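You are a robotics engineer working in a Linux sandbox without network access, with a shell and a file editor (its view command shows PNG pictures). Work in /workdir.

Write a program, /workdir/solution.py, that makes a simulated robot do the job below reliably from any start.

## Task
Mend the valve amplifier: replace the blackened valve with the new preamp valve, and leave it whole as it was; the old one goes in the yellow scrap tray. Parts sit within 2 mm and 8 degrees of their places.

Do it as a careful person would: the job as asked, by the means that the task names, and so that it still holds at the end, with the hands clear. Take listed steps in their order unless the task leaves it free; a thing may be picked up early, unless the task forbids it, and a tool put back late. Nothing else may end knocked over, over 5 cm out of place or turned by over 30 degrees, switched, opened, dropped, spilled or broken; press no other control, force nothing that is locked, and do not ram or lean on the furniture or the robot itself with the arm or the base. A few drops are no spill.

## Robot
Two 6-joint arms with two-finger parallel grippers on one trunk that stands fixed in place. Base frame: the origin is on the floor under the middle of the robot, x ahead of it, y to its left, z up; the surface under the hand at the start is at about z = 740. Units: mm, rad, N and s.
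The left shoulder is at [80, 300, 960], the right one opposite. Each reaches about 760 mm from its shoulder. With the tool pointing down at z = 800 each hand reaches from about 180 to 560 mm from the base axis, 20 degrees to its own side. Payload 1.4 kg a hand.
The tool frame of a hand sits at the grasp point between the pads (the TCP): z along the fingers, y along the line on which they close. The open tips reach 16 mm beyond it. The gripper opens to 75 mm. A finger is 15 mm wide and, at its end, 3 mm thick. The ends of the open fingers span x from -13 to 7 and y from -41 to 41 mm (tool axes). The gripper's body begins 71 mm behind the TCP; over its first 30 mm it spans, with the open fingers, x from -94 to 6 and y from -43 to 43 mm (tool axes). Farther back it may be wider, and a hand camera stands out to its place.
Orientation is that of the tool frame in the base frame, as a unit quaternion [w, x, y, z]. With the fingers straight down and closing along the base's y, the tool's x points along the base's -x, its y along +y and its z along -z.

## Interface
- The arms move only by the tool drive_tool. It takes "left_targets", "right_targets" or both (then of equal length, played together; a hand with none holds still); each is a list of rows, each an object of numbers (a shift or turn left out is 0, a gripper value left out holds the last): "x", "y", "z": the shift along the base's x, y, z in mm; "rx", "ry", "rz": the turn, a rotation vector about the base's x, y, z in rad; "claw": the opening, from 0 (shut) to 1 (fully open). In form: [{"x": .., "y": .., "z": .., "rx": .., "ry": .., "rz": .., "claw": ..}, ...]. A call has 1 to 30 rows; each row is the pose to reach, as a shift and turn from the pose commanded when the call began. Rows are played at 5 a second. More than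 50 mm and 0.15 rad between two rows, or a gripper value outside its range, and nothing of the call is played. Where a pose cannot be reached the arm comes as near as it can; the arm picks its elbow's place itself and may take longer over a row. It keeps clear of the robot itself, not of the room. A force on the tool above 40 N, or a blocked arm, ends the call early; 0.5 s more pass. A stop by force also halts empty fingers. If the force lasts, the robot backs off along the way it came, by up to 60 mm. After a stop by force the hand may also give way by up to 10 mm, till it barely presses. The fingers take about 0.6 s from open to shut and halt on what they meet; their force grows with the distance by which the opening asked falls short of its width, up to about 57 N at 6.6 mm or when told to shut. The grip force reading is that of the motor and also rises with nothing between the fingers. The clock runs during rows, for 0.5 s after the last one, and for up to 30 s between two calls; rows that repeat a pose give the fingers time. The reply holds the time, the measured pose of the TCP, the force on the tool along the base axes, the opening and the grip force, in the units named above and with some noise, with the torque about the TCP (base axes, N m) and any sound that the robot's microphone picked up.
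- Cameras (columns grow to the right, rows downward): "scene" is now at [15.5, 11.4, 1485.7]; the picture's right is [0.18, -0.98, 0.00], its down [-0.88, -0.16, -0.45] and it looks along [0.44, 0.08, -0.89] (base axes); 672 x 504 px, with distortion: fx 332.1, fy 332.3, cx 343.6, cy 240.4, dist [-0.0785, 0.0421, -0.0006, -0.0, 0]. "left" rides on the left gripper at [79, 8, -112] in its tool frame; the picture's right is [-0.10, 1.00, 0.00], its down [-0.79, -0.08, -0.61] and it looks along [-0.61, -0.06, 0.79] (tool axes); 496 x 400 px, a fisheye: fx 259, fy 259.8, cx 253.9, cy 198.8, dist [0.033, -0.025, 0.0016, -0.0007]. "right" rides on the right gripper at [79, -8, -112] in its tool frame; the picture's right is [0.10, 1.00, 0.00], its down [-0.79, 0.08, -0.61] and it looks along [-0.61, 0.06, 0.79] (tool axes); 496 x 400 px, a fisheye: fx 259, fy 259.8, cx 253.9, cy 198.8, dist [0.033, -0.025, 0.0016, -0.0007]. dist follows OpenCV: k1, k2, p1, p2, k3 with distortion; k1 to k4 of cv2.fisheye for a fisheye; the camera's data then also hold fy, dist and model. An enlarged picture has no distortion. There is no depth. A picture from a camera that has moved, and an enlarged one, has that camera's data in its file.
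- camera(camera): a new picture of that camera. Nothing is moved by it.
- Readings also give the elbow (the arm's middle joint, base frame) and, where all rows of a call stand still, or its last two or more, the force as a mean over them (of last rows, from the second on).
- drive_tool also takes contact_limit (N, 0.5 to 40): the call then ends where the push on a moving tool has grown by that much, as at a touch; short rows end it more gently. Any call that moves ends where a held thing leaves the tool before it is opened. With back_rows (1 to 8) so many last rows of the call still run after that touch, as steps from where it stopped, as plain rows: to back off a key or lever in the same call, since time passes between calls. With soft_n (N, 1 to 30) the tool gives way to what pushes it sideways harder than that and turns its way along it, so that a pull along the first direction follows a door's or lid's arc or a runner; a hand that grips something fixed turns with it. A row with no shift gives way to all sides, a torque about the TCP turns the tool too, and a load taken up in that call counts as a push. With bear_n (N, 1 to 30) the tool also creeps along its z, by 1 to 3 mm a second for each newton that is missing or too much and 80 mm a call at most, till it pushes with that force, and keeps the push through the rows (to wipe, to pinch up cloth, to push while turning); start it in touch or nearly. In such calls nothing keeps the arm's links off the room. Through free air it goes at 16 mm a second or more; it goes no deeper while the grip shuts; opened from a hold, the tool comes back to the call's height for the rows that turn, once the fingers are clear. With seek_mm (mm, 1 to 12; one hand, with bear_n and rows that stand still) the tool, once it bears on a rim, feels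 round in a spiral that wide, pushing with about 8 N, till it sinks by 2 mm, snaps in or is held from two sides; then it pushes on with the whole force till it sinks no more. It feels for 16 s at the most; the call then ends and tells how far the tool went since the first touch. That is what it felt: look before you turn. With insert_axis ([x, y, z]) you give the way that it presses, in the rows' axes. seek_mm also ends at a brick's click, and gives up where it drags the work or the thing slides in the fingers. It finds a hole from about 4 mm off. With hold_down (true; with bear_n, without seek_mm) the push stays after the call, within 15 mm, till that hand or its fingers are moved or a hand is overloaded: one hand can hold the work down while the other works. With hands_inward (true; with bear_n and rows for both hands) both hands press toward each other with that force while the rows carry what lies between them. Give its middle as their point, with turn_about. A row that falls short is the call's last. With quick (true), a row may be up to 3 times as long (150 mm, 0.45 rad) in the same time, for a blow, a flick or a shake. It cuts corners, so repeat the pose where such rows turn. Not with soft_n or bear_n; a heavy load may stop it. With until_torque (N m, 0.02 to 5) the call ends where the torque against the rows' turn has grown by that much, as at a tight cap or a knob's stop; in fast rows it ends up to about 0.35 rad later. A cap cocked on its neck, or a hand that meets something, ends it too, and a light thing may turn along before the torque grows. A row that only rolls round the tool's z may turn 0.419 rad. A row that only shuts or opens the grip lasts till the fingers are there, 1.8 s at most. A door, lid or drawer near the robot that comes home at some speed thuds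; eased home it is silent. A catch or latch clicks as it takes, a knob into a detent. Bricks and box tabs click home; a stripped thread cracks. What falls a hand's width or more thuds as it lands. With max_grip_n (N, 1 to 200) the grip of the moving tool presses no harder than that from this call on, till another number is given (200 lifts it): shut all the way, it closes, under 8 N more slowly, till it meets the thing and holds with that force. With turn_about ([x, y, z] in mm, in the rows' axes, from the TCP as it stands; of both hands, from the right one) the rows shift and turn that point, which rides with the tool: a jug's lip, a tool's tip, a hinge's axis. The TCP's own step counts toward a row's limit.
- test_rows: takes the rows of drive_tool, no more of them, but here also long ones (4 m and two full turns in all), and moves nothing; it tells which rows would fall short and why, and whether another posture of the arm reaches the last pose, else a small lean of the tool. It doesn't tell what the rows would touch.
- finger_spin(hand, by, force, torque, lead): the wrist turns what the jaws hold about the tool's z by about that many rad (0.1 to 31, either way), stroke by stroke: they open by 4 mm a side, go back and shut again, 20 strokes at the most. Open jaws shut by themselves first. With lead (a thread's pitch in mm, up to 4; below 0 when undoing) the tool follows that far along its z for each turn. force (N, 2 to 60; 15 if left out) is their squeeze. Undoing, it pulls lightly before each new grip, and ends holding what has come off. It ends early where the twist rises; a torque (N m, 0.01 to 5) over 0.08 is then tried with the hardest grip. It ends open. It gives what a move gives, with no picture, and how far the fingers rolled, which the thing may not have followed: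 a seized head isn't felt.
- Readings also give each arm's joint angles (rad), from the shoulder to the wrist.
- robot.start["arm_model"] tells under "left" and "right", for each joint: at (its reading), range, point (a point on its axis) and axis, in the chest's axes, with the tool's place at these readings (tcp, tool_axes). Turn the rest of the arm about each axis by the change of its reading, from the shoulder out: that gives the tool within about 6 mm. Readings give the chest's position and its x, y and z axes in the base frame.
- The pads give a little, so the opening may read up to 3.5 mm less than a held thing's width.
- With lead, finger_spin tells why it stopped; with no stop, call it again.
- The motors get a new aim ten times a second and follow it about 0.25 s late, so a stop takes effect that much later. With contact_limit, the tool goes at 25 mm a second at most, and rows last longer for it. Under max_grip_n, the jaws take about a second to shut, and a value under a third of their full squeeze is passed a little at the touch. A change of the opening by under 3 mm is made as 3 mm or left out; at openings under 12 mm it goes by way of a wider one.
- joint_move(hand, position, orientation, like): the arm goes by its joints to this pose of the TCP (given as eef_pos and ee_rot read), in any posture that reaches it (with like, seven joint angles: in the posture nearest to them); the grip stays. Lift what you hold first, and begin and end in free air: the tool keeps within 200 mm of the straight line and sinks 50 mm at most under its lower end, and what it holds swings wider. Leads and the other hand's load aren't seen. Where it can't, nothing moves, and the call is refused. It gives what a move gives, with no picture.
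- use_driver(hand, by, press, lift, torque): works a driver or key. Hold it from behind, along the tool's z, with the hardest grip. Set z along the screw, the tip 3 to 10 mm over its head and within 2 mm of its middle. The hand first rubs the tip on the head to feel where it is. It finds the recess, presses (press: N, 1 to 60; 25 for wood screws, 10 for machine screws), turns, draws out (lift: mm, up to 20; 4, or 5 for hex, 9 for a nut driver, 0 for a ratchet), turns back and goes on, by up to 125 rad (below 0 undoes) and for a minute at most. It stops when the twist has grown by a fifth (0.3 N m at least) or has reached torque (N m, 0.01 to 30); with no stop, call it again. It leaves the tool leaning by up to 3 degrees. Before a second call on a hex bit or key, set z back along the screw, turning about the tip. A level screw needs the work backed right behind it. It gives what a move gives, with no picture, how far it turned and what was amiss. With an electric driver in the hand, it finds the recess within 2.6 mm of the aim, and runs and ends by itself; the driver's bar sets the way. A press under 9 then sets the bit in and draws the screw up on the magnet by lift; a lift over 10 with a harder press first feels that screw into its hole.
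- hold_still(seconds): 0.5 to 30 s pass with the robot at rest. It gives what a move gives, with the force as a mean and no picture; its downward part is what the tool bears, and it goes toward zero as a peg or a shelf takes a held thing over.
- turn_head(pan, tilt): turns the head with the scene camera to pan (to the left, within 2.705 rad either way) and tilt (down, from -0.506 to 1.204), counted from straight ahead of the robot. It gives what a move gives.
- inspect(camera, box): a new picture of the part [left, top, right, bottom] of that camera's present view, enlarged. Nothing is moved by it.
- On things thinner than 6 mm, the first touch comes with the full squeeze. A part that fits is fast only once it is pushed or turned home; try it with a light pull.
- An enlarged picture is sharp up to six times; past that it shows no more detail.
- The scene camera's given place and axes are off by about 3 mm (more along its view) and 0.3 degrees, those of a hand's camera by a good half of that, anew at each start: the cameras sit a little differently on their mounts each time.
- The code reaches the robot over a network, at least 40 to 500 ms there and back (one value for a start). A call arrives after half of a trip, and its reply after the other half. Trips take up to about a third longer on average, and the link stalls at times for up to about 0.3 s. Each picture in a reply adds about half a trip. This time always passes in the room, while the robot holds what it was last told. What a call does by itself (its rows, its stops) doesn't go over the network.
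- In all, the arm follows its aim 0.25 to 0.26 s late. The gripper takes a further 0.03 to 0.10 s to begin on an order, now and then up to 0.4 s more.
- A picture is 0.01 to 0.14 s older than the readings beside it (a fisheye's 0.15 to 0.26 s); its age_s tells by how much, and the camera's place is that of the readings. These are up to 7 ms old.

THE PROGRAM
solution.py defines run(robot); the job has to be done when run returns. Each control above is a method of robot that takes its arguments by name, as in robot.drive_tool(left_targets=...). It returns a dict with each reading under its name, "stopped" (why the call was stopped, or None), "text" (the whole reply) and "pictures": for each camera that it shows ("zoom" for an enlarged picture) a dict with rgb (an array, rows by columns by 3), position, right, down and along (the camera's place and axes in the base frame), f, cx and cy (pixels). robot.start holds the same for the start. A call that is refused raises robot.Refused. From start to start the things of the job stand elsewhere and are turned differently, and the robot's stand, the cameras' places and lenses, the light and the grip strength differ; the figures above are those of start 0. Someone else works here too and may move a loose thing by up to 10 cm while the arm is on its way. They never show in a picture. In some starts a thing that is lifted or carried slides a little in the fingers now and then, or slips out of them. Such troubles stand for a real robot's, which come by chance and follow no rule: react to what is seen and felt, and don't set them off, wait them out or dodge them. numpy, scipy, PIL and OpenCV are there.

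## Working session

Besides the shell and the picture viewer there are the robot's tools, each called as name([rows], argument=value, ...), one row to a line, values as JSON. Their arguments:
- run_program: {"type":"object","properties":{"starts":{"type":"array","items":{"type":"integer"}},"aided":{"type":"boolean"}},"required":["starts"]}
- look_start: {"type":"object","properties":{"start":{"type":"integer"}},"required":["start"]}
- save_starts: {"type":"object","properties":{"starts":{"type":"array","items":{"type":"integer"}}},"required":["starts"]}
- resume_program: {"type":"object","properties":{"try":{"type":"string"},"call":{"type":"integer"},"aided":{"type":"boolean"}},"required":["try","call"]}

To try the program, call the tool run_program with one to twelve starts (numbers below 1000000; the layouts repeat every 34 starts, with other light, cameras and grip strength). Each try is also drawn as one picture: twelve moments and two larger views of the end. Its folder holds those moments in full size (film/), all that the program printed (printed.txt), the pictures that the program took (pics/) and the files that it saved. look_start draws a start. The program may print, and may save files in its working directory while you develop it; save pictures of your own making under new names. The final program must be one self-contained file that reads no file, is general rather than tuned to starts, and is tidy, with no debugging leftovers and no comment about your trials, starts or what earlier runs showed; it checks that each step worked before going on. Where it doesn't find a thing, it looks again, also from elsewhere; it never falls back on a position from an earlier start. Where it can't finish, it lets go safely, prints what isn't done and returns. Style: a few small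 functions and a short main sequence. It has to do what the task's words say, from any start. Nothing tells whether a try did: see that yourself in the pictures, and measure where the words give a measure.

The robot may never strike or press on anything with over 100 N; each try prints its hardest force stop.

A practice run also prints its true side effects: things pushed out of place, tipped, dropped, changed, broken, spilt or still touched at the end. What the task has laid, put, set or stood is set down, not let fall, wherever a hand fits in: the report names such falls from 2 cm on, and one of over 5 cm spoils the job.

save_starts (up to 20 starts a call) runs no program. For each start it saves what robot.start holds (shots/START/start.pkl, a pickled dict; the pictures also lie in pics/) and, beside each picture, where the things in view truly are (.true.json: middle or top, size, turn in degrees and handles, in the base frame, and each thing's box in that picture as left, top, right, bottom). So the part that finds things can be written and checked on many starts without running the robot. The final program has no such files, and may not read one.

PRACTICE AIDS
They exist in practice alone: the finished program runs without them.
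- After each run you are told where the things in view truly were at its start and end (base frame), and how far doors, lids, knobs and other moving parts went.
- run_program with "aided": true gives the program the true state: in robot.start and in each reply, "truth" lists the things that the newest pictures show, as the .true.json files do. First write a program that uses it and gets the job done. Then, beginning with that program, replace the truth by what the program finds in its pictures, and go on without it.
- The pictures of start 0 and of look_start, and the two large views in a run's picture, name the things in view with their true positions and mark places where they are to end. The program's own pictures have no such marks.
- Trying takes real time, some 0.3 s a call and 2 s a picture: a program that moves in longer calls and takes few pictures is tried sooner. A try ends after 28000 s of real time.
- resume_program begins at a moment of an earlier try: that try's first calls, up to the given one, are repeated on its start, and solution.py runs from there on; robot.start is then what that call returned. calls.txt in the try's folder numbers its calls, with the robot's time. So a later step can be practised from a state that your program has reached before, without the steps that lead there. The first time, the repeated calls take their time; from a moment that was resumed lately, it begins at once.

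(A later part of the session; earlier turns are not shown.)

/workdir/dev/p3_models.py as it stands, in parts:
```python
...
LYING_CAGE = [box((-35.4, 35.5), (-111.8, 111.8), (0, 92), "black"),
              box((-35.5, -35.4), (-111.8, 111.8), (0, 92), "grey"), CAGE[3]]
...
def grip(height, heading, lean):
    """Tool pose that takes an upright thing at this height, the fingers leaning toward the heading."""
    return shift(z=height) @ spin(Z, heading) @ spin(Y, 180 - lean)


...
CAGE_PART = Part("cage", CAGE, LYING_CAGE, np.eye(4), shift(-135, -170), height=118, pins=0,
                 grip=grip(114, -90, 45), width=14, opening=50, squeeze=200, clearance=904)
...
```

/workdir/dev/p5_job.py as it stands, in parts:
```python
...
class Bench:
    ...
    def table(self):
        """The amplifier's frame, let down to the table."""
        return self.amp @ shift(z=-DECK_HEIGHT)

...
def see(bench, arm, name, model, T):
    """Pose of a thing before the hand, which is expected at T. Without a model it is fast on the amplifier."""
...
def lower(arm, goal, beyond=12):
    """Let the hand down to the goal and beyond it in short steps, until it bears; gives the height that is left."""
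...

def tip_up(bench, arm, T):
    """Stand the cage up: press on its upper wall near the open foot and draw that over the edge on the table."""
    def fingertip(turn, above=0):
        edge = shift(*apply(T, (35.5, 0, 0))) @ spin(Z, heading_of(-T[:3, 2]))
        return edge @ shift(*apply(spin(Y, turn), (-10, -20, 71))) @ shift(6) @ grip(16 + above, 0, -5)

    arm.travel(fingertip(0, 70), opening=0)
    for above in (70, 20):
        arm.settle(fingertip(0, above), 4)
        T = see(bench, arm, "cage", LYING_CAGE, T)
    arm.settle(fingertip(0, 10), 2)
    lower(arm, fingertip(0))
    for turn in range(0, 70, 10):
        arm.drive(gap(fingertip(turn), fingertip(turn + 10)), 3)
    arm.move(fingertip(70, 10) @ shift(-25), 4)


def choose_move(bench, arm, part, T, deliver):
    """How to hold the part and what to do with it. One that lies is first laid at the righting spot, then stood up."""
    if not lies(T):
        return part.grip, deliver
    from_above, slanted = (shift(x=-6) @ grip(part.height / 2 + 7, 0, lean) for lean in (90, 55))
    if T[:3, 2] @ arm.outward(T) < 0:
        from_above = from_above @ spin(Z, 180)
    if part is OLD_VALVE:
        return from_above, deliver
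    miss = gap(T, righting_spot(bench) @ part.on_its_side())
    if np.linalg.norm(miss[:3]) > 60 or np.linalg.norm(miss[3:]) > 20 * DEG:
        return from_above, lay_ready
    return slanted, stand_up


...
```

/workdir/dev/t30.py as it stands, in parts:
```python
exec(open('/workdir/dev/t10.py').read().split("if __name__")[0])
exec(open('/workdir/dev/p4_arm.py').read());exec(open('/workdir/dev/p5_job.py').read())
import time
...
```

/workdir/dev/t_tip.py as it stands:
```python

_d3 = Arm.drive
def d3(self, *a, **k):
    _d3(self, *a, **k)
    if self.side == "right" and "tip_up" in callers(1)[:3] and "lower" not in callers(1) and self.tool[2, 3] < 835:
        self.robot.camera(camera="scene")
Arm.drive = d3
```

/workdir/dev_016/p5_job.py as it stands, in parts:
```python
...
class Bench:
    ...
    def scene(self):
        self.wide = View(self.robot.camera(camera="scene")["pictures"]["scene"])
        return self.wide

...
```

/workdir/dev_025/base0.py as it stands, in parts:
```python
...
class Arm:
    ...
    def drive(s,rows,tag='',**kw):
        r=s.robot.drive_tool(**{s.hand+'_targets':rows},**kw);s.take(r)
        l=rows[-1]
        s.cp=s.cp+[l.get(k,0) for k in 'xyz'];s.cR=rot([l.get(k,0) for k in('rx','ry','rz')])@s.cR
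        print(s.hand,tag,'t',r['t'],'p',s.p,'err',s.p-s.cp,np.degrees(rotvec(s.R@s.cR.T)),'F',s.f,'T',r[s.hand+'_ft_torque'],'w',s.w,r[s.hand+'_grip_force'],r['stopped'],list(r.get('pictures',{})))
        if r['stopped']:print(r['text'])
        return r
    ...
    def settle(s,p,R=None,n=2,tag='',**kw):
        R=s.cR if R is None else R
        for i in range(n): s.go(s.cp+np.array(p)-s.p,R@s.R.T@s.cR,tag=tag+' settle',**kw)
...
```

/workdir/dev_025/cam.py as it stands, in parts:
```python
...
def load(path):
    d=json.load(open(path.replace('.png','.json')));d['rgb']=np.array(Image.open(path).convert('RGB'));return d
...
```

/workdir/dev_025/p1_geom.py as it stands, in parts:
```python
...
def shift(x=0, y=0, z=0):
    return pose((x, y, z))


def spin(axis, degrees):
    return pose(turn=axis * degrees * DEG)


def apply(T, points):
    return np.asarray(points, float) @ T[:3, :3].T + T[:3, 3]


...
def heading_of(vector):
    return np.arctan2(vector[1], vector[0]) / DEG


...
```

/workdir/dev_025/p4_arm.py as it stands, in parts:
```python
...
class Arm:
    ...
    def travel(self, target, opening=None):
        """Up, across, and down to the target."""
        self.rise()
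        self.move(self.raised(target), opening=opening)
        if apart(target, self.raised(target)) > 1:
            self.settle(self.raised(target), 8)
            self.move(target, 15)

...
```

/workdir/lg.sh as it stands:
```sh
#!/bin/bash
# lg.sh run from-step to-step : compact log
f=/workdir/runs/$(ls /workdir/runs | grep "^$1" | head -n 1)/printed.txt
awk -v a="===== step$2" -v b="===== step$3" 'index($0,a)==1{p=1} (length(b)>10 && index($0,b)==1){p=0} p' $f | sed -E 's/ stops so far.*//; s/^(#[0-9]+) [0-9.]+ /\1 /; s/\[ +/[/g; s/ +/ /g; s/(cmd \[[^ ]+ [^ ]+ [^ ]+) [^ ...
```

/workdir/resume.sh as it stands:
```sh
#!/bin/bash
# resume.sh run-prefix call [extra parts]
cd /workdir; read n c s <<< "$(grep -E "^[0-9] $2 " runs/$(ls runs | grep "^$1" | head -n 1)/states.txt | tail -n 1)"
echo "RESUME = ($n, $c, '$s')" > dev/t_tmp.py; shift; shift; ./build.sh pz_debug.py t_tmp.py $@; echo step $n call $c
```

```bash
cd /workdir && ./lg.sh 026_start109 5 | grep -E "lower|d3<tip_up|truth cage" | cut -c1-150 | sed -n 22,110p; python3 -c "
import cv2, numpy as np, glob
a=[cv2.resize(cv2.imread('runs/026_start109/'+n),(800,645)) for n in ('view3.png','view5.png')]
cv2.imwrite('pics/a.png', np.clip(np.hstack(a)*1.6,0,255).astype(np.uint8))"
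```

```text
#328 r d3<lower<tip_up [280.7 -121.4 834. ] cmd [0.1 -0.4 -3.] short [-0.8 -0. -0.1] F [0.1 0.8 1.3] w 0.0 25.8
#329 r d3<lower<tip_up [279.7 -121.9 831.9] cmd [-0.2 -0.3 -3.] short [0.8 0.2 -0.9] F [0.1 0.7 5.2] w 0.0 25.9
#330 r d3<lower<tip_up [279.8 -121.7 831.3] cmd [0.2 -0.1 -3.] short [0.1 -0.3 -2.4] F [0.7 0.2 11.8] w 0.0 25.4
#331 r d3<tip_up [283.9 -122.7 831.3] cmd [12.5 -0.1 0.7] short [8.4 0.9 0.7] F [-3.9 -0.5 3.9] w 0.0 25.3
#333 r d3<tip_up [303.5 -123. 826.6] cmd [12.4 -0.1 -1.5] short [-7.2 0.2 3.2] F [-3.6 -1.3 1. ] w 0.0 25.5
 truth cage [224, -99, 776] 0 90
#335 r d3<tip_up [317.3 -121.7 822.7] cmd [12. -0.1 -3.7] short [-1.8 -1.4 0.2] F [-4.3 -0.6 1.2] w 0.0 25.8
#337 r d3<tip_up [328.1 -121.5 816.2] cmd [11.1 -0.1 -5.7] short [0.3 -0.3 0.8] F [-4. -1.8 1.2] w 0.0 25.2
#339 r d3<tip_up [338. -121.2 808.9] cmd [10. -0.1 -7.5] short [0.1 -0.4 -0.2] F [-2.6 -2. 0.6] w 0.0 25.6
#341 r d3<tip_up [345.8 -121.9 801. ] cmd [8.5 -0.1 -9.1] short [0.7 0.6 -1.2] F [-2.9 -1.5 0.2] w 0.0 25.2
#343 r d3<tip_up [352.7 -122.1 790.2] cmd [6.8 -0.1 -10.5] short [-0.1 0.1 0.3] F [-4.2 -1.6 0.2] w 0.0 26.1
#359 r d3<lower<tip_up [281.7 -120.5 834.5] cmd [0. -0.2 -3.] short [-1. -1. -0.3] F [-0.6 0.1 1.7] w 0.0 25.6
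#360 r d3<lower<tip_up [280.9 -121.2 832.1] cmd [-0.4 -0.5 -3.] short [0.4 0.2 -0.6] F [2.4 0.3 7. ] w 0.0 25.5
#361 r d3<lower<tip_up [280.5 -120.9 831.5] cmd [-0. -0.3 -3.] short [0.4 -0.6 -2.4] F [1.9 -0.9 12.5] w 0.0 25.9
#362 r d3<lower<tip_up [280.3 -120.8 830.9] cmd [0.1 -0.4 -3.] short [0.3 -0.5 -2.4] F [3.3 -0.3 19.5] w 0.0 25.4
#363 r d3<tip_up [283.2 -121.9 831. ] cmd [12.5 -0.1 0.7] short [9.6 1. 0.6] F [-0.2 0.3 11.9] w 0.0 25.9
#365 r d3<tip_up [288.9 -123.5 830.1] cmd [12.4 -0.1 -1.5] short [6.7 1.5 -0.6] F [-5.2 -1.3 8.2] w 0.0 25.3
 truth cage [225, -99, 776] 0 90
#367 r d3<tip_up [316.3 -121.9 820.5] cmd [12. -0.1 -3.7] short [-15.4 -1.7 5.9] F [-3.2 -1.4 0.9] w 0.0 25.4
#369 r d3<tip_up [327.4 -121.6 814.1] cmd [11.1 -0.1 -5.7] short [0. -0.4 0.7] F [-2.4 -0.9 -0.3] w 0.0 26.1
#371 r d3<tip_up [337.6 -121.6 807.4] cmd [10. -0.1 -7.5] short [-0.2 -0.1 -0.8] F [-3.5 -1.3 1.8] w 0.0 25.7
#373 r d3<tip_up [346. -121.8 797.6] cmd [8.5 -0.1 -9.1] short [0.1 0.1 0.7] F [-3.2 -1.3 0.9] w 0.0 25.6
#375 r d3<tip_up [351.8 -122. 787.5] cmd [6.8 -0.1 -10.5] short [1. 0.1 -0.4] F [-3.8 -0.4 1.2] w 0.0 25.6
#391 r d3<lower<tip_up [281.1 -121.5 834.6] cmd [-0.2 -0.5 -3.] short [0.1 0.3 -0.6] F [-0.8 0.3 1.7] w 0.0 26.0
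#392 r d3<lower<tip_up [281. -121.3 832.3] cmd [-0.1 -0.2 -3.] short [-0. -0.4 -0.7] F [1.4 0.6 6.8] w 0.0 25.7
#393 r d3<lower<tip_up [280.7 -121.3 831.5] cmd [-0.1 -0.2 -3.] short [0.2 -0.2 -2.2] F [3.4 0.9 12. ] w 0.0 25.5
#394 r d3<lower<tip_up [280.2 -120.8 830.9] cmd [0. -0.2 -3.] short [0.5 -0.7 -2.4] F [3.5 0.1 19.3] w 0.0 25.9
#395 r d3<tip_up [283.1 -122.4 831.1] cmd [12.5 -0.1 0.7] short [9.6 1.5 0.5] F [-1.1 1.5 10.3] w 0.0 25.7
#397 r d3<tip_up [288.4 -123.7 830.5] cmd [12.4 -0.1 -1.5] short [7.1 1.2 -0.9] F [-6.1 -0.2 6.8] w 0.0 25.5
#399 r d3<tip_up [294.8 -124.5 829.4] cmd [12. -0.1 -3.7] short [5.6 0.7 -2.6] F [-6.2 1.1 9.4] w 0.0 25.5
 truth cage [227, -99, 778] 0 88
#401 r d3<tip_up [304.4 -124.7 827.8] cmd [11.1 -0.1 -5.7] short [1.5 0.1 -4.1] F [-3.1 -0.4 17.2] w 0.0 25.4
 truth cage [233, -99, 785] 0 80
#403 r d3<tip_up [339.7 -122.5 810.6] cmd [10. -0.1 -7.5] short [-25.3 -2.3 9.7] F [1.8 -0.5 3.5] w 0.0 26.0
 truth cage [274, -99, 808] 0 41
#405 r d3<tip_up [348.1 -123.3 797.3] cmd [8.5 -0.1 -9.1] short [0.1 0.7 4.2] F [-4.3 -1. 1.5] w 0.0 25.4
 truth cage [231, -99, 776] 0 90
#407 r d3<tip_up [353.5 -124.4 787.6] cmd [6.8 -0.1 -10.5] short [1.4 1. -0.8] F [-3.9 -0.9 0.8] w 0.0 25.7
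#423 r d3<lower<tip_up [286.9 -122. 834.7] cmd [-0. -0.2 -3.] short [0.3 0.1 -0.4] F [-0.6 1. 0.8] w 0.0 26.0
#424 r d3<lower<tip_up [287.2 -121.8 834.2] cmd [0.1 -0.1 -3.] short [-0.2 -0.3 -2.5] F [-0.2 0.1 8.9] w 0.0 25.8
#425 r d3<tip_up [293.6 -122.4 833.5] cmd [12.5 -0.1 0.7] short [6.1 0.5 1.4] F [-4.2 -0.5 2.5] w 0.0 25.7
 truth cage [232, -99, 776] 0 90
#427 r d3<tip_up [310.4 -121.7 830.3] cmd [12.4 -0.1 -1.5] short [-4.4 -0.8 1.7] F [-3. -2.7 0.9] w 0.0 25.4
#429 r d3<tip_up [324.3 -121.1 825.8] cmd [12. -0.1 -3.7] short [-1.9 -0.7 0.8] F [-4. -1.8 1. ] w 0.0 25.8
#431 r d3<tip_up [336. -121.4 820.4] cmd [11.1 -0.1 -5.7] short [-0.6 0.2 -0.3] F [-4.6 -1.4 0.4] w 0.0 25.8
#433 r d3<tip_up [345.4 -120.9 813.1] cmd [10. -0.1 -7.5] short [0.6 -0.6 -0.2] F [-4.1 -0.6 1.1] w 0.0 26.0
#435 r d3<tip_up [352.4 -122.1 805.1] cmd [8.5 -0.1 -9.1] short [1.5 1.1 -1.1] F [-4. -1.6 1. ] w 0.0 25.6
#437 r d3<tip_up [359.2 -122.8 794.8] cmd [6.8 -0.1 -10.5] short [0. 0.6 -0.2] F [-4.6 -1.4 0.5] w 0.0 25.1
#453 r d3<lower<tip_up [288.6 -121.7 834.9] cmd [-0.2 -0.2 -3.] short [-0.7 -0.4 -0.2] F [-0.1 -0.1 1.4] w 0.0 25.5
#454 r d3<lower<tip_up [288. -121.7 833.2] cmd [-0.4 -0.3 -3.] short [0.2 -0.3 -1.3] F [3.3 0.7 8.7] w 0.0 25.8
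#455 r d3<tip_up [296.2 -121.9 832.7] cmd [12.5 -0.1 0.7] short [4.3 0.1 1.2] F [-3.2 -2.1 1.5] w 0.0 25.0
#457 r d3<tip_up [312. -120.7 830.4] cmd [12.4 -0.1 -1.5] short [-3.4 -1.3 0.8] F [-4.4 -1.4 0.5] w 0.0 25.8
#459 r d3<tip_up [324. -119.7 826.7] cmd [12. -0.1 -3.7] short [-0. -1.1 0.] F [-3. -0.6 1.4] w 0.0 25.5
#461 r d3<tip_up [335.2 -119.8 820.8] cmd [11.1 -0.1 -5.7] short [-0.1 0. 0.2] F [-3.5 -1.4 1.1] w 0.0 25.6
#463 r d3<tip_up [345.4 -119.9 813.5] cmd [10. -0.1 -7.5] short [-0.2 0. -0.2] F [-3.5 -1.1 0.4] w 0.0 25.7
#465 r d3<tip_up [351.9 -120.7 804.9] cmd [8.5 -0.1 -9.1] short [2. 0.7 -0.5] F [-3.8 -1. 0.6] w 0.0 25.3
#467 r d3<tip_up [359. -121.1 794.7] cmd [6.8 -0. -10.5] short [-0.3 0.4 -0.3] F [-4.5 -1.1 1.2] w 0.0 25.1
#483 r d3<lower<tip_up [289.4 -121.3 834.8] cmd [-0.1 -0.2 -3.] short [-0.9 -0.5 -0.1] F [0.3 -0.6 3. ] w 0.0 26.1
#484 r d3<lower<tip_up [289.4 -121.6 832.5] cmd [-0.4 -0.3 -3.] short [-0.4 0. -0.7] F [1.2 0.1 7.2] w 0.0 25.4
#485 r d3<lower<tip_up [288.6 -121.5 831.6] cmd [-0.4 -0.2 -3.] short [0.4 -0.3 -2.1] F [0.7 -0.1 11.9] w 0.0 25.6
#486 r d3<lower<tip_up [288.4 -120.8 831.1] cmd [-0.1 -0.2 -3.] short [0.1 -0.9 -2.5] F [3.4 -0.4 19.2] w 0.0 25.1
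#487 r d3<tip_up [291.1 -122.7 831.4] cmd [12.5 -0. 0.7] short [9.8 1.9 0.4] F [-2.7 -1.2 12.6] w 0.0 25.6
#489 r d3<tip_up [294.2 -123.7 831.1] cmd [12.4 -0. -1.5] short [9.3 1. -1.2] F [-5. -0.7 9.6] w 0.0 25.9
#491 r d3<tip_up [302. -124.4 829.9] cmd [12. -0. -3.7] short [4.2 0.7 -2.5] F [-5. 0.6 11.1] w 0.0 24.8
 truth cage [236, -99, 781] 0 85
#493 r d3<tip_up [313.4 -124.4 827.3] cmd [11.1 -0. -5.7] short [-0.3 -0. -3.1] F [-1.3 -0.4 18.1] w 0.0 25.3
 truth cage [243, -99, 789] 0 76
#495 r d3<tip_up [349.4 -122. 808.1] cmd [10. -0. -7.5] short [-26. -2.4 11.7] F [1.2 0.3 2.5] w 0.0 25.9
 truth cage [281, -99, 808] 0 40
#497 r d3<tip_up [355.6 -122.7 797.7] cmd [8.5 -0. -9.1] short [2.3 0.7 1.3] F [-4.3 -1.1 0.6] w 0.0 25.9
 truth cage [237, -99, 776] 0 90
#499 r d3<tip_up [360.7 -123.6 787.9] cmd [6.8 -0. -10.5] short [1.7 0.9 -0.7] F [-3.8 -1.4 0.2] w 0.0 25.9
#515 r d3<lower<tip_up [292.1 -121.2 835.2] cmd [0.3 -0.2 -3.] short [-0.3 -0.7 0.3] F [-0.2 0.1 1.1] w 0.0 26.0
#516 r d3<lower<tip_up [292.6 -122.1 832.9] cmd [0. -0.4 -3.] short [-0.5 0.5 -0.7] F [0.9 0.1 6.1] w 0.0 25.4
#517 r d3<lower<tip_up [292.2 -121.6 832.4] cmd [-0.2 -0.1 -3.] short [0.2 -0.6 -2.5] F [4.6 1.8 14.4] w 0.0 25.5
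#518 r d3<tip_up [295.4 -123. 832.5] cmd [12.5 -0. 0.7] short [9.3 1.4 0.6] F [-5.3 -0.5 4.8] w 0.0 26.0
#520 r d3<tip_up [315. -121.9 828.2] cmd [12.4 -0. -1.5] short [-7.2 -1.1 2.8] F [-3. -1.3 2.2] w 0.0 25.5
#522 r d3<tip_up [329.5 -120.7 823.4] cmd [12. -0. -3.7] short [-2.5 -1.2 1.1] F [-3.5 -0.7 0.1] w 0.0 25.0
#524 r d3<tip_up [341. -119.8 818. ] cmd [11.1 -0. -5.7] short [-0.4 -0.9 -0.3] F [-2.7 -1.4 2.4] w 0.0 25.7
#526 r d3<tip_up [350.7 -120.4 810.4] cmd [10. -0. -7.5] short [0.3 0.6 0.1] F [-3.9 -2.5 0.2] w 0.0 25.4
#528 r d3<tip_up [356.8 -121.3 801.9] cmd [8.5 -0. -9.1] short [2.4 0.9 -0.6] F [-3.9 -0.6 1. ] w 0.0 25.7
#530 r d3<tip_up [364.7 -122.3 791.3] cmd [6.8 -0. -10.5] short [-1.1 1. 0.1] F [-3.1 -1.2 0.9] w 0.0 25.9
#546 r d3<lower<tip_up [292.8 -121.8 835. ] cmd [-0.1 -0.4 -3.] short [0.3 0.1 0.5] F [0.9 -0.3 2.1] w 0.0 25.3
#547 r d3<lower<tip_up [292.8 -121.6 833.4] cmd [0.1 -0.2 -3.] short [0.1 -0.4 -1.4] F [3. 2.3 9.4] w 0.0 25.2
#548 r d3<tip_up [299.4 -122.8 832.9] cmd [12.5 -0. 0.7] short [5.9 1.2 1.2] F [-3.5 -0.1 2.2] w 0.0 25.8
#550 r d3<tip_up [316.3 -122.3 830.1] cmd [12.4 -0. -1.5] short [-4.5 -0.5 1.3] F [-2.8 -1.5 0.5] w 0.0 25.9
 truth cage [238, -99, 776] 0 90
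#552 r d3<tip_up [330.2 -120.9 826.7] cmd [12. -0. -3.7] short [-1.9 -1.4 -0.3] F [-3.8 -0.6 1.3] w 0.0 25.8
#554 r d3<tip_up [341.7 -120.8 820.4] cmd [11.1 -0. -5.7] short [-0.4 -0.1 0.6] F [-4.5 -1.6 0.5] w 0.0 26.0
```

View /workdir/pics/a.png

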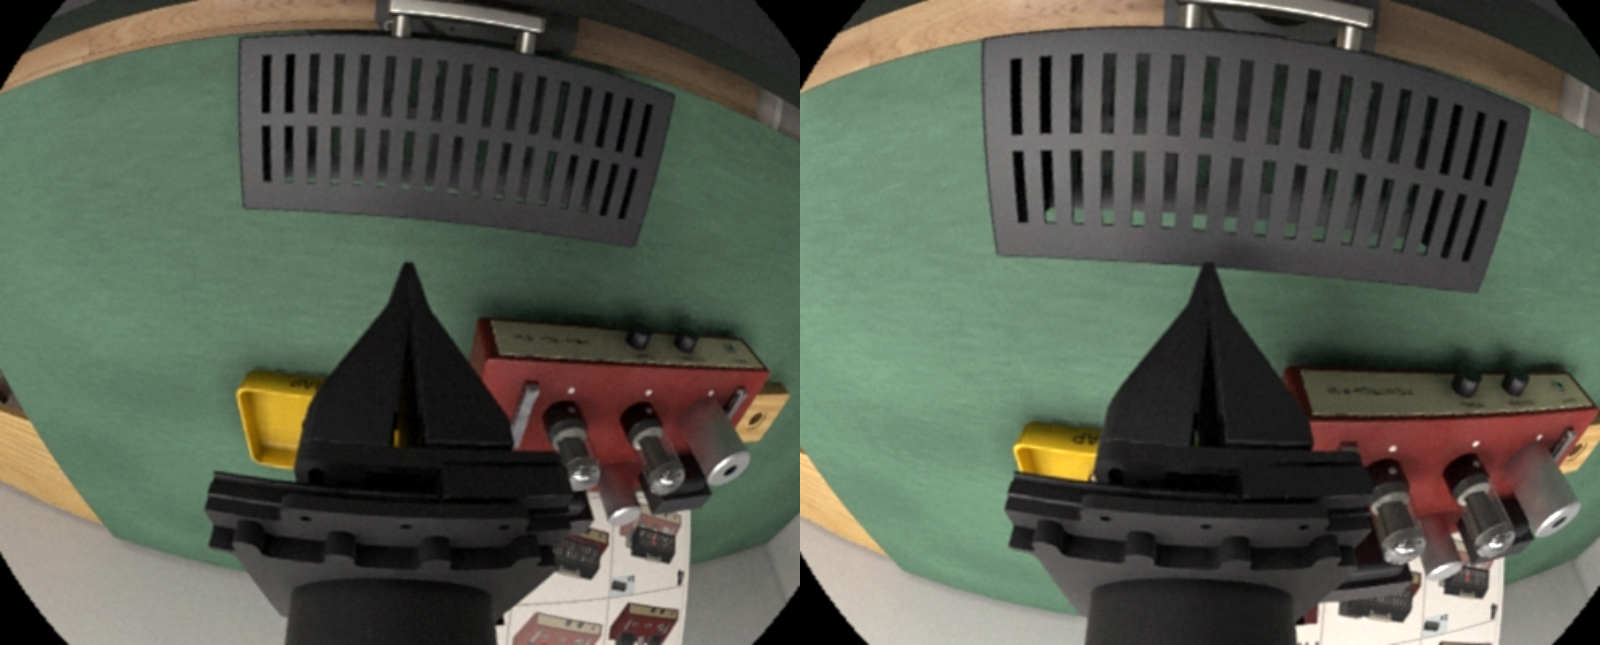

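```bash
cd /workdir && python3 - <<'EOF'
import re
f='dev/p5_job.py';s=open(f).read()
a=s.index('def tip_up(');b=s.index('def choose_move(')
s=s[:a]+'''def tip_up(bench, arm, T):
    """Stand the cage up: press on its upper wall near the open foot and draw that over the edge on the table."""
    def fingertips(above):
        return shift(*apply(T, (-35.5, 0, 16))) @ spin(Z, heading_of(-T[:3, 2])) @ shift(y=-20) @ grip(above, 0, -5)

    arm.travel(fingertips(90), opening=0)
    for above in (90, 40):
        arm.settle(fingertips(above), 4)
        T = see(bench, arm, "cage", LYING_CAGE, T)
    arm.settle(fingertips(30), 2)
    lower(arm, fingertips(20))
    for ahead, up, rows in ((0, (arm.push - 26) / 2.5, 1), (50, -3, 6), (10, -20, 4), (40, 10, 6)):
        arm.drive(np.r_[-ahead * T[:2, 2], up, 0, 0, 0], rows)


'''+s[b:]
open(f,'w').write(s)
EOF
./resume.sh 025_start109 256 t_tip.py
```

```text
step 5 call 256
```

resume_program(try="025_start109", call=256, aided=true)

```text
start 109: the program ran to its end; ended at 506 s after 38 calls; force stops 0; side effects: va cage is still touched; picture: runs/027_start109/film.png
truly, at the start (base frame, mm): valve cage middle [427.0, 80.0, 861.0], turned -90.0 degrees; preamp valve middle [480.0, 310.0, 784.0], turned -90.0 degrees; power valve middle [427.0, 80.0, 833.0], turned -90.0 degrees; rectifier valve middle [427.0, 10.0, 829.0], turned -90.0 degrees; shield can middle [427.0, 150.0, 835.0], turned -90.0 degrees; yellow scrap tray top [511.0, -185.0, 744.0], turned -92.0 degrees; valve stand middle [480.0, 310.0, 752.0], turned -90.0 degrees; yellow scrap tray middle [511.0, -185.0, 755.0], turned -92.0 degrees; valve amplifier middle [450.0, 80.0, 800.0], turned -90.0 degrees; leaflet middle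 [717.0, 93.0, 873.0], turned -96.0 degrees
truly, at the end (base frame, mm): valve cage middle [250.0, 429.0, 946.0], turned 0.0 degrees; power valve middle [427.0, 80.0, 833.0], turned -90.0 degrees; rectifier valve middle [427.0, 10.0, 829.0], turned -90.0 degrees; shield can middle [427.0, 150.0, 835.0], turned -90.0 degrees; blackened valve middle [521.0, -185.0, 760.0], turned -79.0 degrees; yellow scrap tray top [511.0, -185.0, 744.0], turned -92.0 degrees; valve stand middle [480.0, 310.0, 752.0], turned -90.0 degrees; yellow scrap tray middle [511.0, -185.0, 755.0], turned -92.0 degrees
```

```bash
cd /workdir && ./lg.sh 027_start109 5 | grep -E "lower<tip|d3<tip_up|truth cage|Setback|mended|Not done" | cut -c1-150 | head -70
```

```text
 truth cage [248, 430, 981] 90 23; power [427, 80, 833] 0 0; rectifier [427, 10, 829] 0 0; shield [427, 150, 835] 0 0; blackened [521, -185, 760] 11 9
 truth cage [248, 430, 982] 90 23
Setback: the cage is not to be seen where it was looked for.
 truth cage [249, 429, 946] 90 23
Setback: the cage is not to be seen where it was looked for.
 truth cage [250, 429, 946] 90 23
Setback: the cage is not to be seen where it was looked for.
Setback: the cage is not to be seen where it was looked for.
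Setback: the cage is not to be seen where it was looked for.
Setback: the cage is not to be seen where it was looked for.
Not done: put the cage back on.
```

```bash
cd /workdir && head -12 runs/027_start109/printed.txt | cut -c1-250; head -5 runs/027_start109/calls.txt; sed -n 250,262p runs/027_start109/calls.txt; echo; sed -n 250,262p runs/025_start109/calls.txt; echo;  sed -n 285,300p runs/026_start109/calls.txt; head -3 runs/026_start109/calls.txt; wc -l runs/02[567]_start109/calls.txt
```

```text
===== step5 after call 256 cpu 0
--- survey step5 after call 256
#257 366.6 l d3<move<travel<park<survey tool [ 265.9  419.6 1034.9] cmd [-36.3 522.8   6.7  21.5  19.2  88.7] short [  4.1   0.4 -34.9   1.   -0.7  -0.1] F [-1.8 -1.4 -7.3] w 13.7 57.8
      truth cage [248, 430, 981] 90 23; power [427, 80, 833] 0 0; rectifier [427, 10, 829] 0 0; shield [427, 150, 835] 0 0; blackened [521, -185, 760] 11 93; stand [480, 310, 752] 0 0; yellow [511, -185, 755] -2 0
      truth preamp [427, 150, 824] 0 0
   fit1 survey<survey pose [428.   76.4 802.9   0.    0.    0.1] d [ 0.1  0.  -0.   0.   0.  -0. ] share 0.81 n 420
   fit2 best<look_for<locate pose [ 486.1 -209.7  839.4 -126.6    1.5  126.6] d [-11.  -11.    0.9   0.   -0.   -1.4] share 0.30 n 125
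      truth cage [248, 430, 982] 90 23
   fit3 best<look_for<locate pose [ 453.4 -203.9  804.4    0.9    4.9   -0.9] d [-1.6 -5.3  1.5  0.9  4.9 -1. ] share 0.19 n 69
   fit4 best<look_for<locate pose [327.5 667.5 778.4  88.1  54.8 -88.1] d [ 1.2  0.7  2.  -0.   0.   3.7] share 0.18 n 117
   fit5 best<locate pose [ 486.1 -209.7  839.4 -126.6    1.5  126.6] d [-11.  -11.    0.9   0.   -0.   -1.4] share 0.30 n 125
Setback: the cage is not to be seen where it was looked for.
1 2.0 s drive_tool
2 4.4 s drive_tool
3 6.4 s drive_tool
4 8.8 s drive_tool
5 9.9 s turn_head
250 351.1 s drive_tool
251 352.1 s drive_tool
252 353.9 s drive_tool
253 355.1 s drive_tool
254 356.7 s drive_tool
255 358.5 s drive_tool
256 361.6 s drive_tool
257 366.6 s drive_tool
258 367.7 s turn_head
259 367.8 s camera
260 367.9 s inspect
261 368.2 s inspect
262 375.0 s inspect

250 351.1 s drive_tool
251 352.1 s drive_tool
252 353.9 s drive_tool
253 355.1 s drive_tool
254 356.7 s drive_tool
255 358.5 s drive_tool
256 361.2 s drive_tool
257 366.2 s drive_tool
258 367.4 s turn_head
259 367.5 s camera
260 370.7 s inspect
261 370.9 s inspect
262 375.2 s inspect

285 399.3 s camera
286 402.7 s drive_tool
287 406.1 s drive_tool
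288 407.2 s turn_head
289 407.3 s camera
290 407.4 s inspect
291 407.6 s inspect
292 418.6 s drive_tool
293 420.2 s drive_tool
294 420.3 s camera
295 422.5 s drive_tool
296 422.6 s camera
297 424.0 s drive_tool
298 425.2 s drive_tool
299 426.4 s drive_tool
300 427.8 s drive_tool
1 2.0 s drive_tool
2 4.4 s drive_tool
3 6.4 s drive_tool
  310 runs/025_start109/calls.txt
  627 runs/026_start109/calls.txt
  294 runs/027_start109/calls.txt
 1231 total
```

View /workdir/runs/027_start109/film.png

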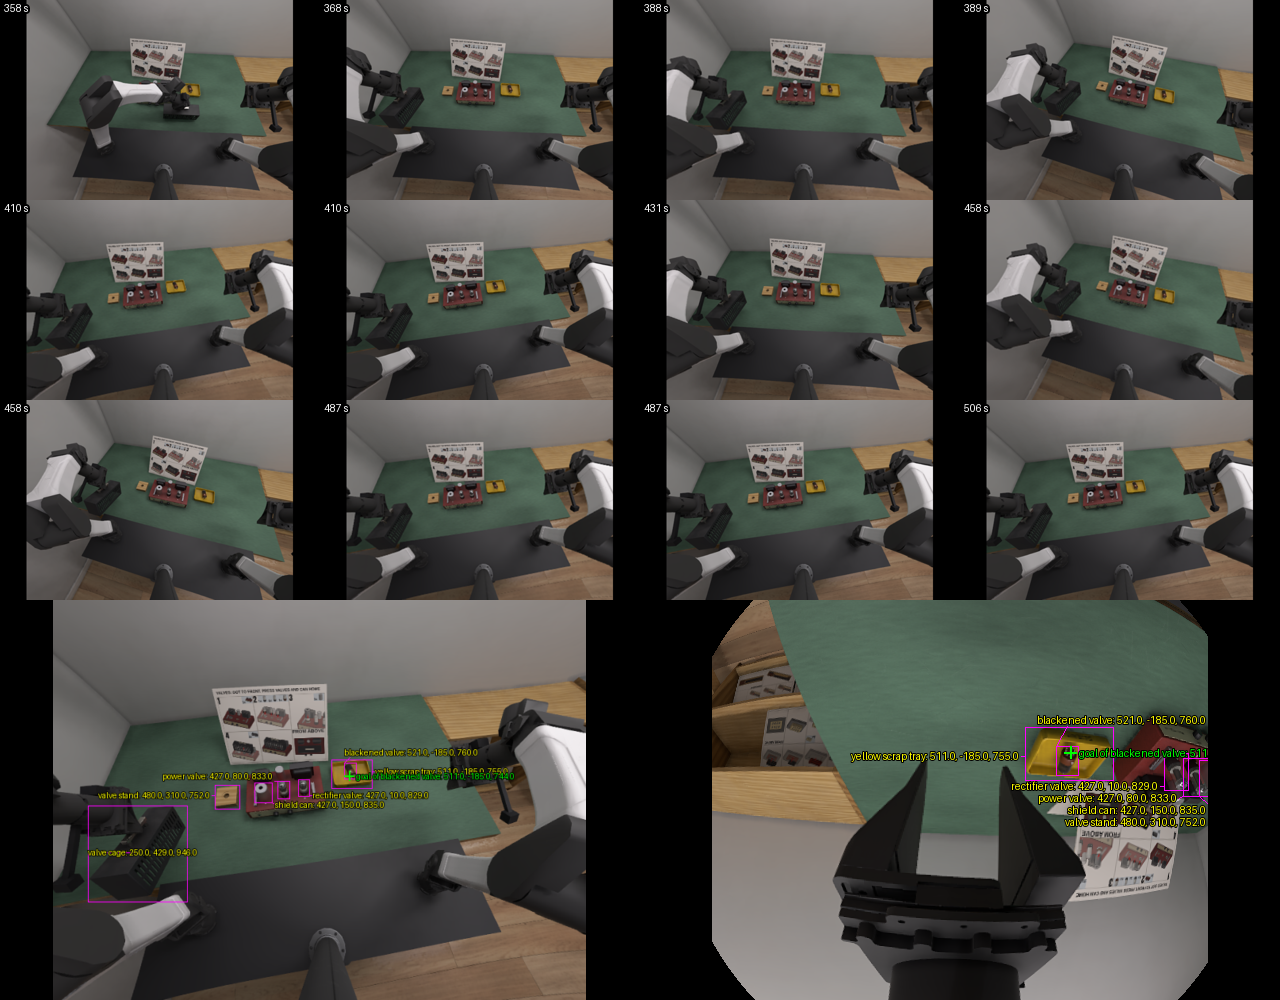

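```bash
cd /workdir && cut -c1-8 runs/026_start109/states.txt | head -4; ./resume.sh 026_start109 285 t_tip.py
```

```text
5 256 eJ
5 285 eJ
5 315 eJ
5 346 eJ
step 5 call 285
```

resume_program(try="026_start109", call=285, aided=true)

```text
start 109: the program ran to its end; ended at 504 s after 38 calls; force stops 0; side effects: va cage is still touched; picture: runs/028_start109/film.png
truly, at the start (base frame, mm): valve cage middle [427.0, 80.0, 861.0], turned -90.0 degrees; preamp valve middle [480.0, 310.0, 784.0], turned -90.0 degrees; power valve middle [427.0, 80.0, 833.0], turned -90.0 degrees; rectifier valve middle [427.0, 10.0, 829.0], turned -90.0 degrees; shield can middle [427.0, 150.0, 835.0], turned -90.0 degrees; yellow scrap tray top [511.0, -185.0, 744.0], turned -92.0 degrees; valve stand middle [480.0, 310.0, 752.0], turned -90.0 degrees; yellow scrap tray middle [511.0, -185.0, 755.0], turned -92.0 degrees; valve amplifier middle [450.0, 80.0, 800.0], turned -90.0 degrees; leaflet middle [717.0, 93.0, 873.0], turned -96.0 degrees
truly, at the end (base frame, mm): valve cage middle [247.0, 430.0, 981.0], turned 0.0 degrees; power valve middle [427.0, 80.0, 833.0], turned -90.0 degrees; rectifier valve middle [427.0, 10.0, 829.0], turned -90.0 degrees; shield can middle [427.0, 150.0, 835.0], turned -90.0 degrees; blackened valve middle [521.0, -185.0, 760.0], turned -79.0 degrees; yellow scrap tray top [511.0, -185.0, 744.0], turned -92.0 degrees; valve stand middle [480.0, 310.0, 752.0], turned -90.0 degrees; yellow scrap tray middle [511.0, -185.0, 755.0], turned -92.0 degrees
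```

```bash
cd /workdir && ./lg.sh 028_start109 5 | grep -E "lower<tip|d3<tip_up|truth cage|Setback|mended|Not done" | cut -c1-150 | head -70
```

```text
 truth cage [248, 430, 981] 90 23; power [427, 80, 833] 0 0; rectifier [427, 10, 829] 0 0; shield [427, 150, 835] 0 0; blackened [521, -185, 760] 11 9
Setback: the cage is not to be seen where it was looked for.
Setback: the cage is not to be seen where it was looked for.
Setback: the cage is not to be seen where it was looked for.
 truth cage [247, 430, 981] 90 23
Setback: the cage is not to be seen where it was looked for.
Setback: the cage is not to be seen where it was looked for.
Setback: the cage is not to be seen where it was looked for.
Not done: put the cage back on.
```

```bash
cd /workdir && cat > dev/t_topple.py <<'EOF'

# ---- practice only: topple the cage as a fall did, to rehearse the recovery
JOB = [JOB[0], JOB[5]]
CAGE_PART.aside = shift(-109, -170)
_c4 = complete
def complete(bench, part, deliver, is_done):
    if deliver is put_in_place:
        arm, T = bench.right, bench.places[CAGE_PART]
        at = lambda x, z: shift(*apply(T, (x, -10, z))) @ grip(20, 0, 0)
        arm.travel(at(52, 110), opening=0)
        arm.settle(at(52, 74), 3)
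        arm.drive(np.r_[-85, 0, 16, 0, 0, 0], 8)
        arm.drive(np.r_[20, 0, 60, 0, 0, 0], 4)
        bench.places[CAGE_PART] = T @ shift(-20)
    return _c4(bench, part, deliver, is_done)
EOF
./build.sh pz_debug.py t_tip.py t_topple.py; for s in $(seq 0 19); do python3 - <<EOF
import json,glob
for t in json.load(open(glob.glob('shots/$s/pics/*scene.true.json')[0])) if isinstance(json.load(open(glob.glob('shots/$s/pics/*scene.true.json')[0])),list) else []:
    if 'cage' in t['name']: print($s,t['centre'],end='; ')
EOF
done
```

```text
(no output)
```

```bash
cd /workdir && for d in runs/02[2-5]_*; do echo -n "$(basename $d | cut -c10-):$(grep -m1 -o 'cage \[[0-9]*, [-0-9]*' $d/printed.txt | cut -c7-)  "; done; cat sm.sh
```

```text
12:377, 30  17:427, 30  2:477, 30  3:377, 30  39:427, 80  48:427, 30  49:377, 130  50:377, 80  51:427, 30  6:377, -20  8:377, 30  9:427, -20  68:427, 30  69:377, 80  70:477, 30  71:377, 30  72:477, 80  73:427, 80  74:377, -20  75:427, 80  76:377, 30  77:427, -20  78:427, 30  79:477, 80  102:427, 30  103:377, 80  104:477, 30  105:377, 30  80:377, 30  81:377, 80  82:427, 30  83:377, 130  84:377, 80  85:427, 30  86:377, 30  87:427, 80  106:477, 80  107:427, 80  108:377, -20  109:427, 80  110:377, 30  111:427, -20  112:427, 30  113:477, 80  114:377, 30  115:377, 80  116:427, 30  117:377, 130  #!/bin/bash
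# sm.sh run-number: one line a try
for d in /workdir/runs/$1_*; do echo "$(basename $d): $(grep -E "Setback|Not done|=====|mended|Traceback|Could not|^t " $d/printed.txt | sed -E 's/===== step([0-9]) after call ([0-9]+).*/[\1@\2]/; s/Setback: the //; s/stopped: stopped in row [0-9]+ \([a-z ]+\): //; s/; the commanded.*//; s/\(the readings.*//' | tr '\n' ' ')"; done
```

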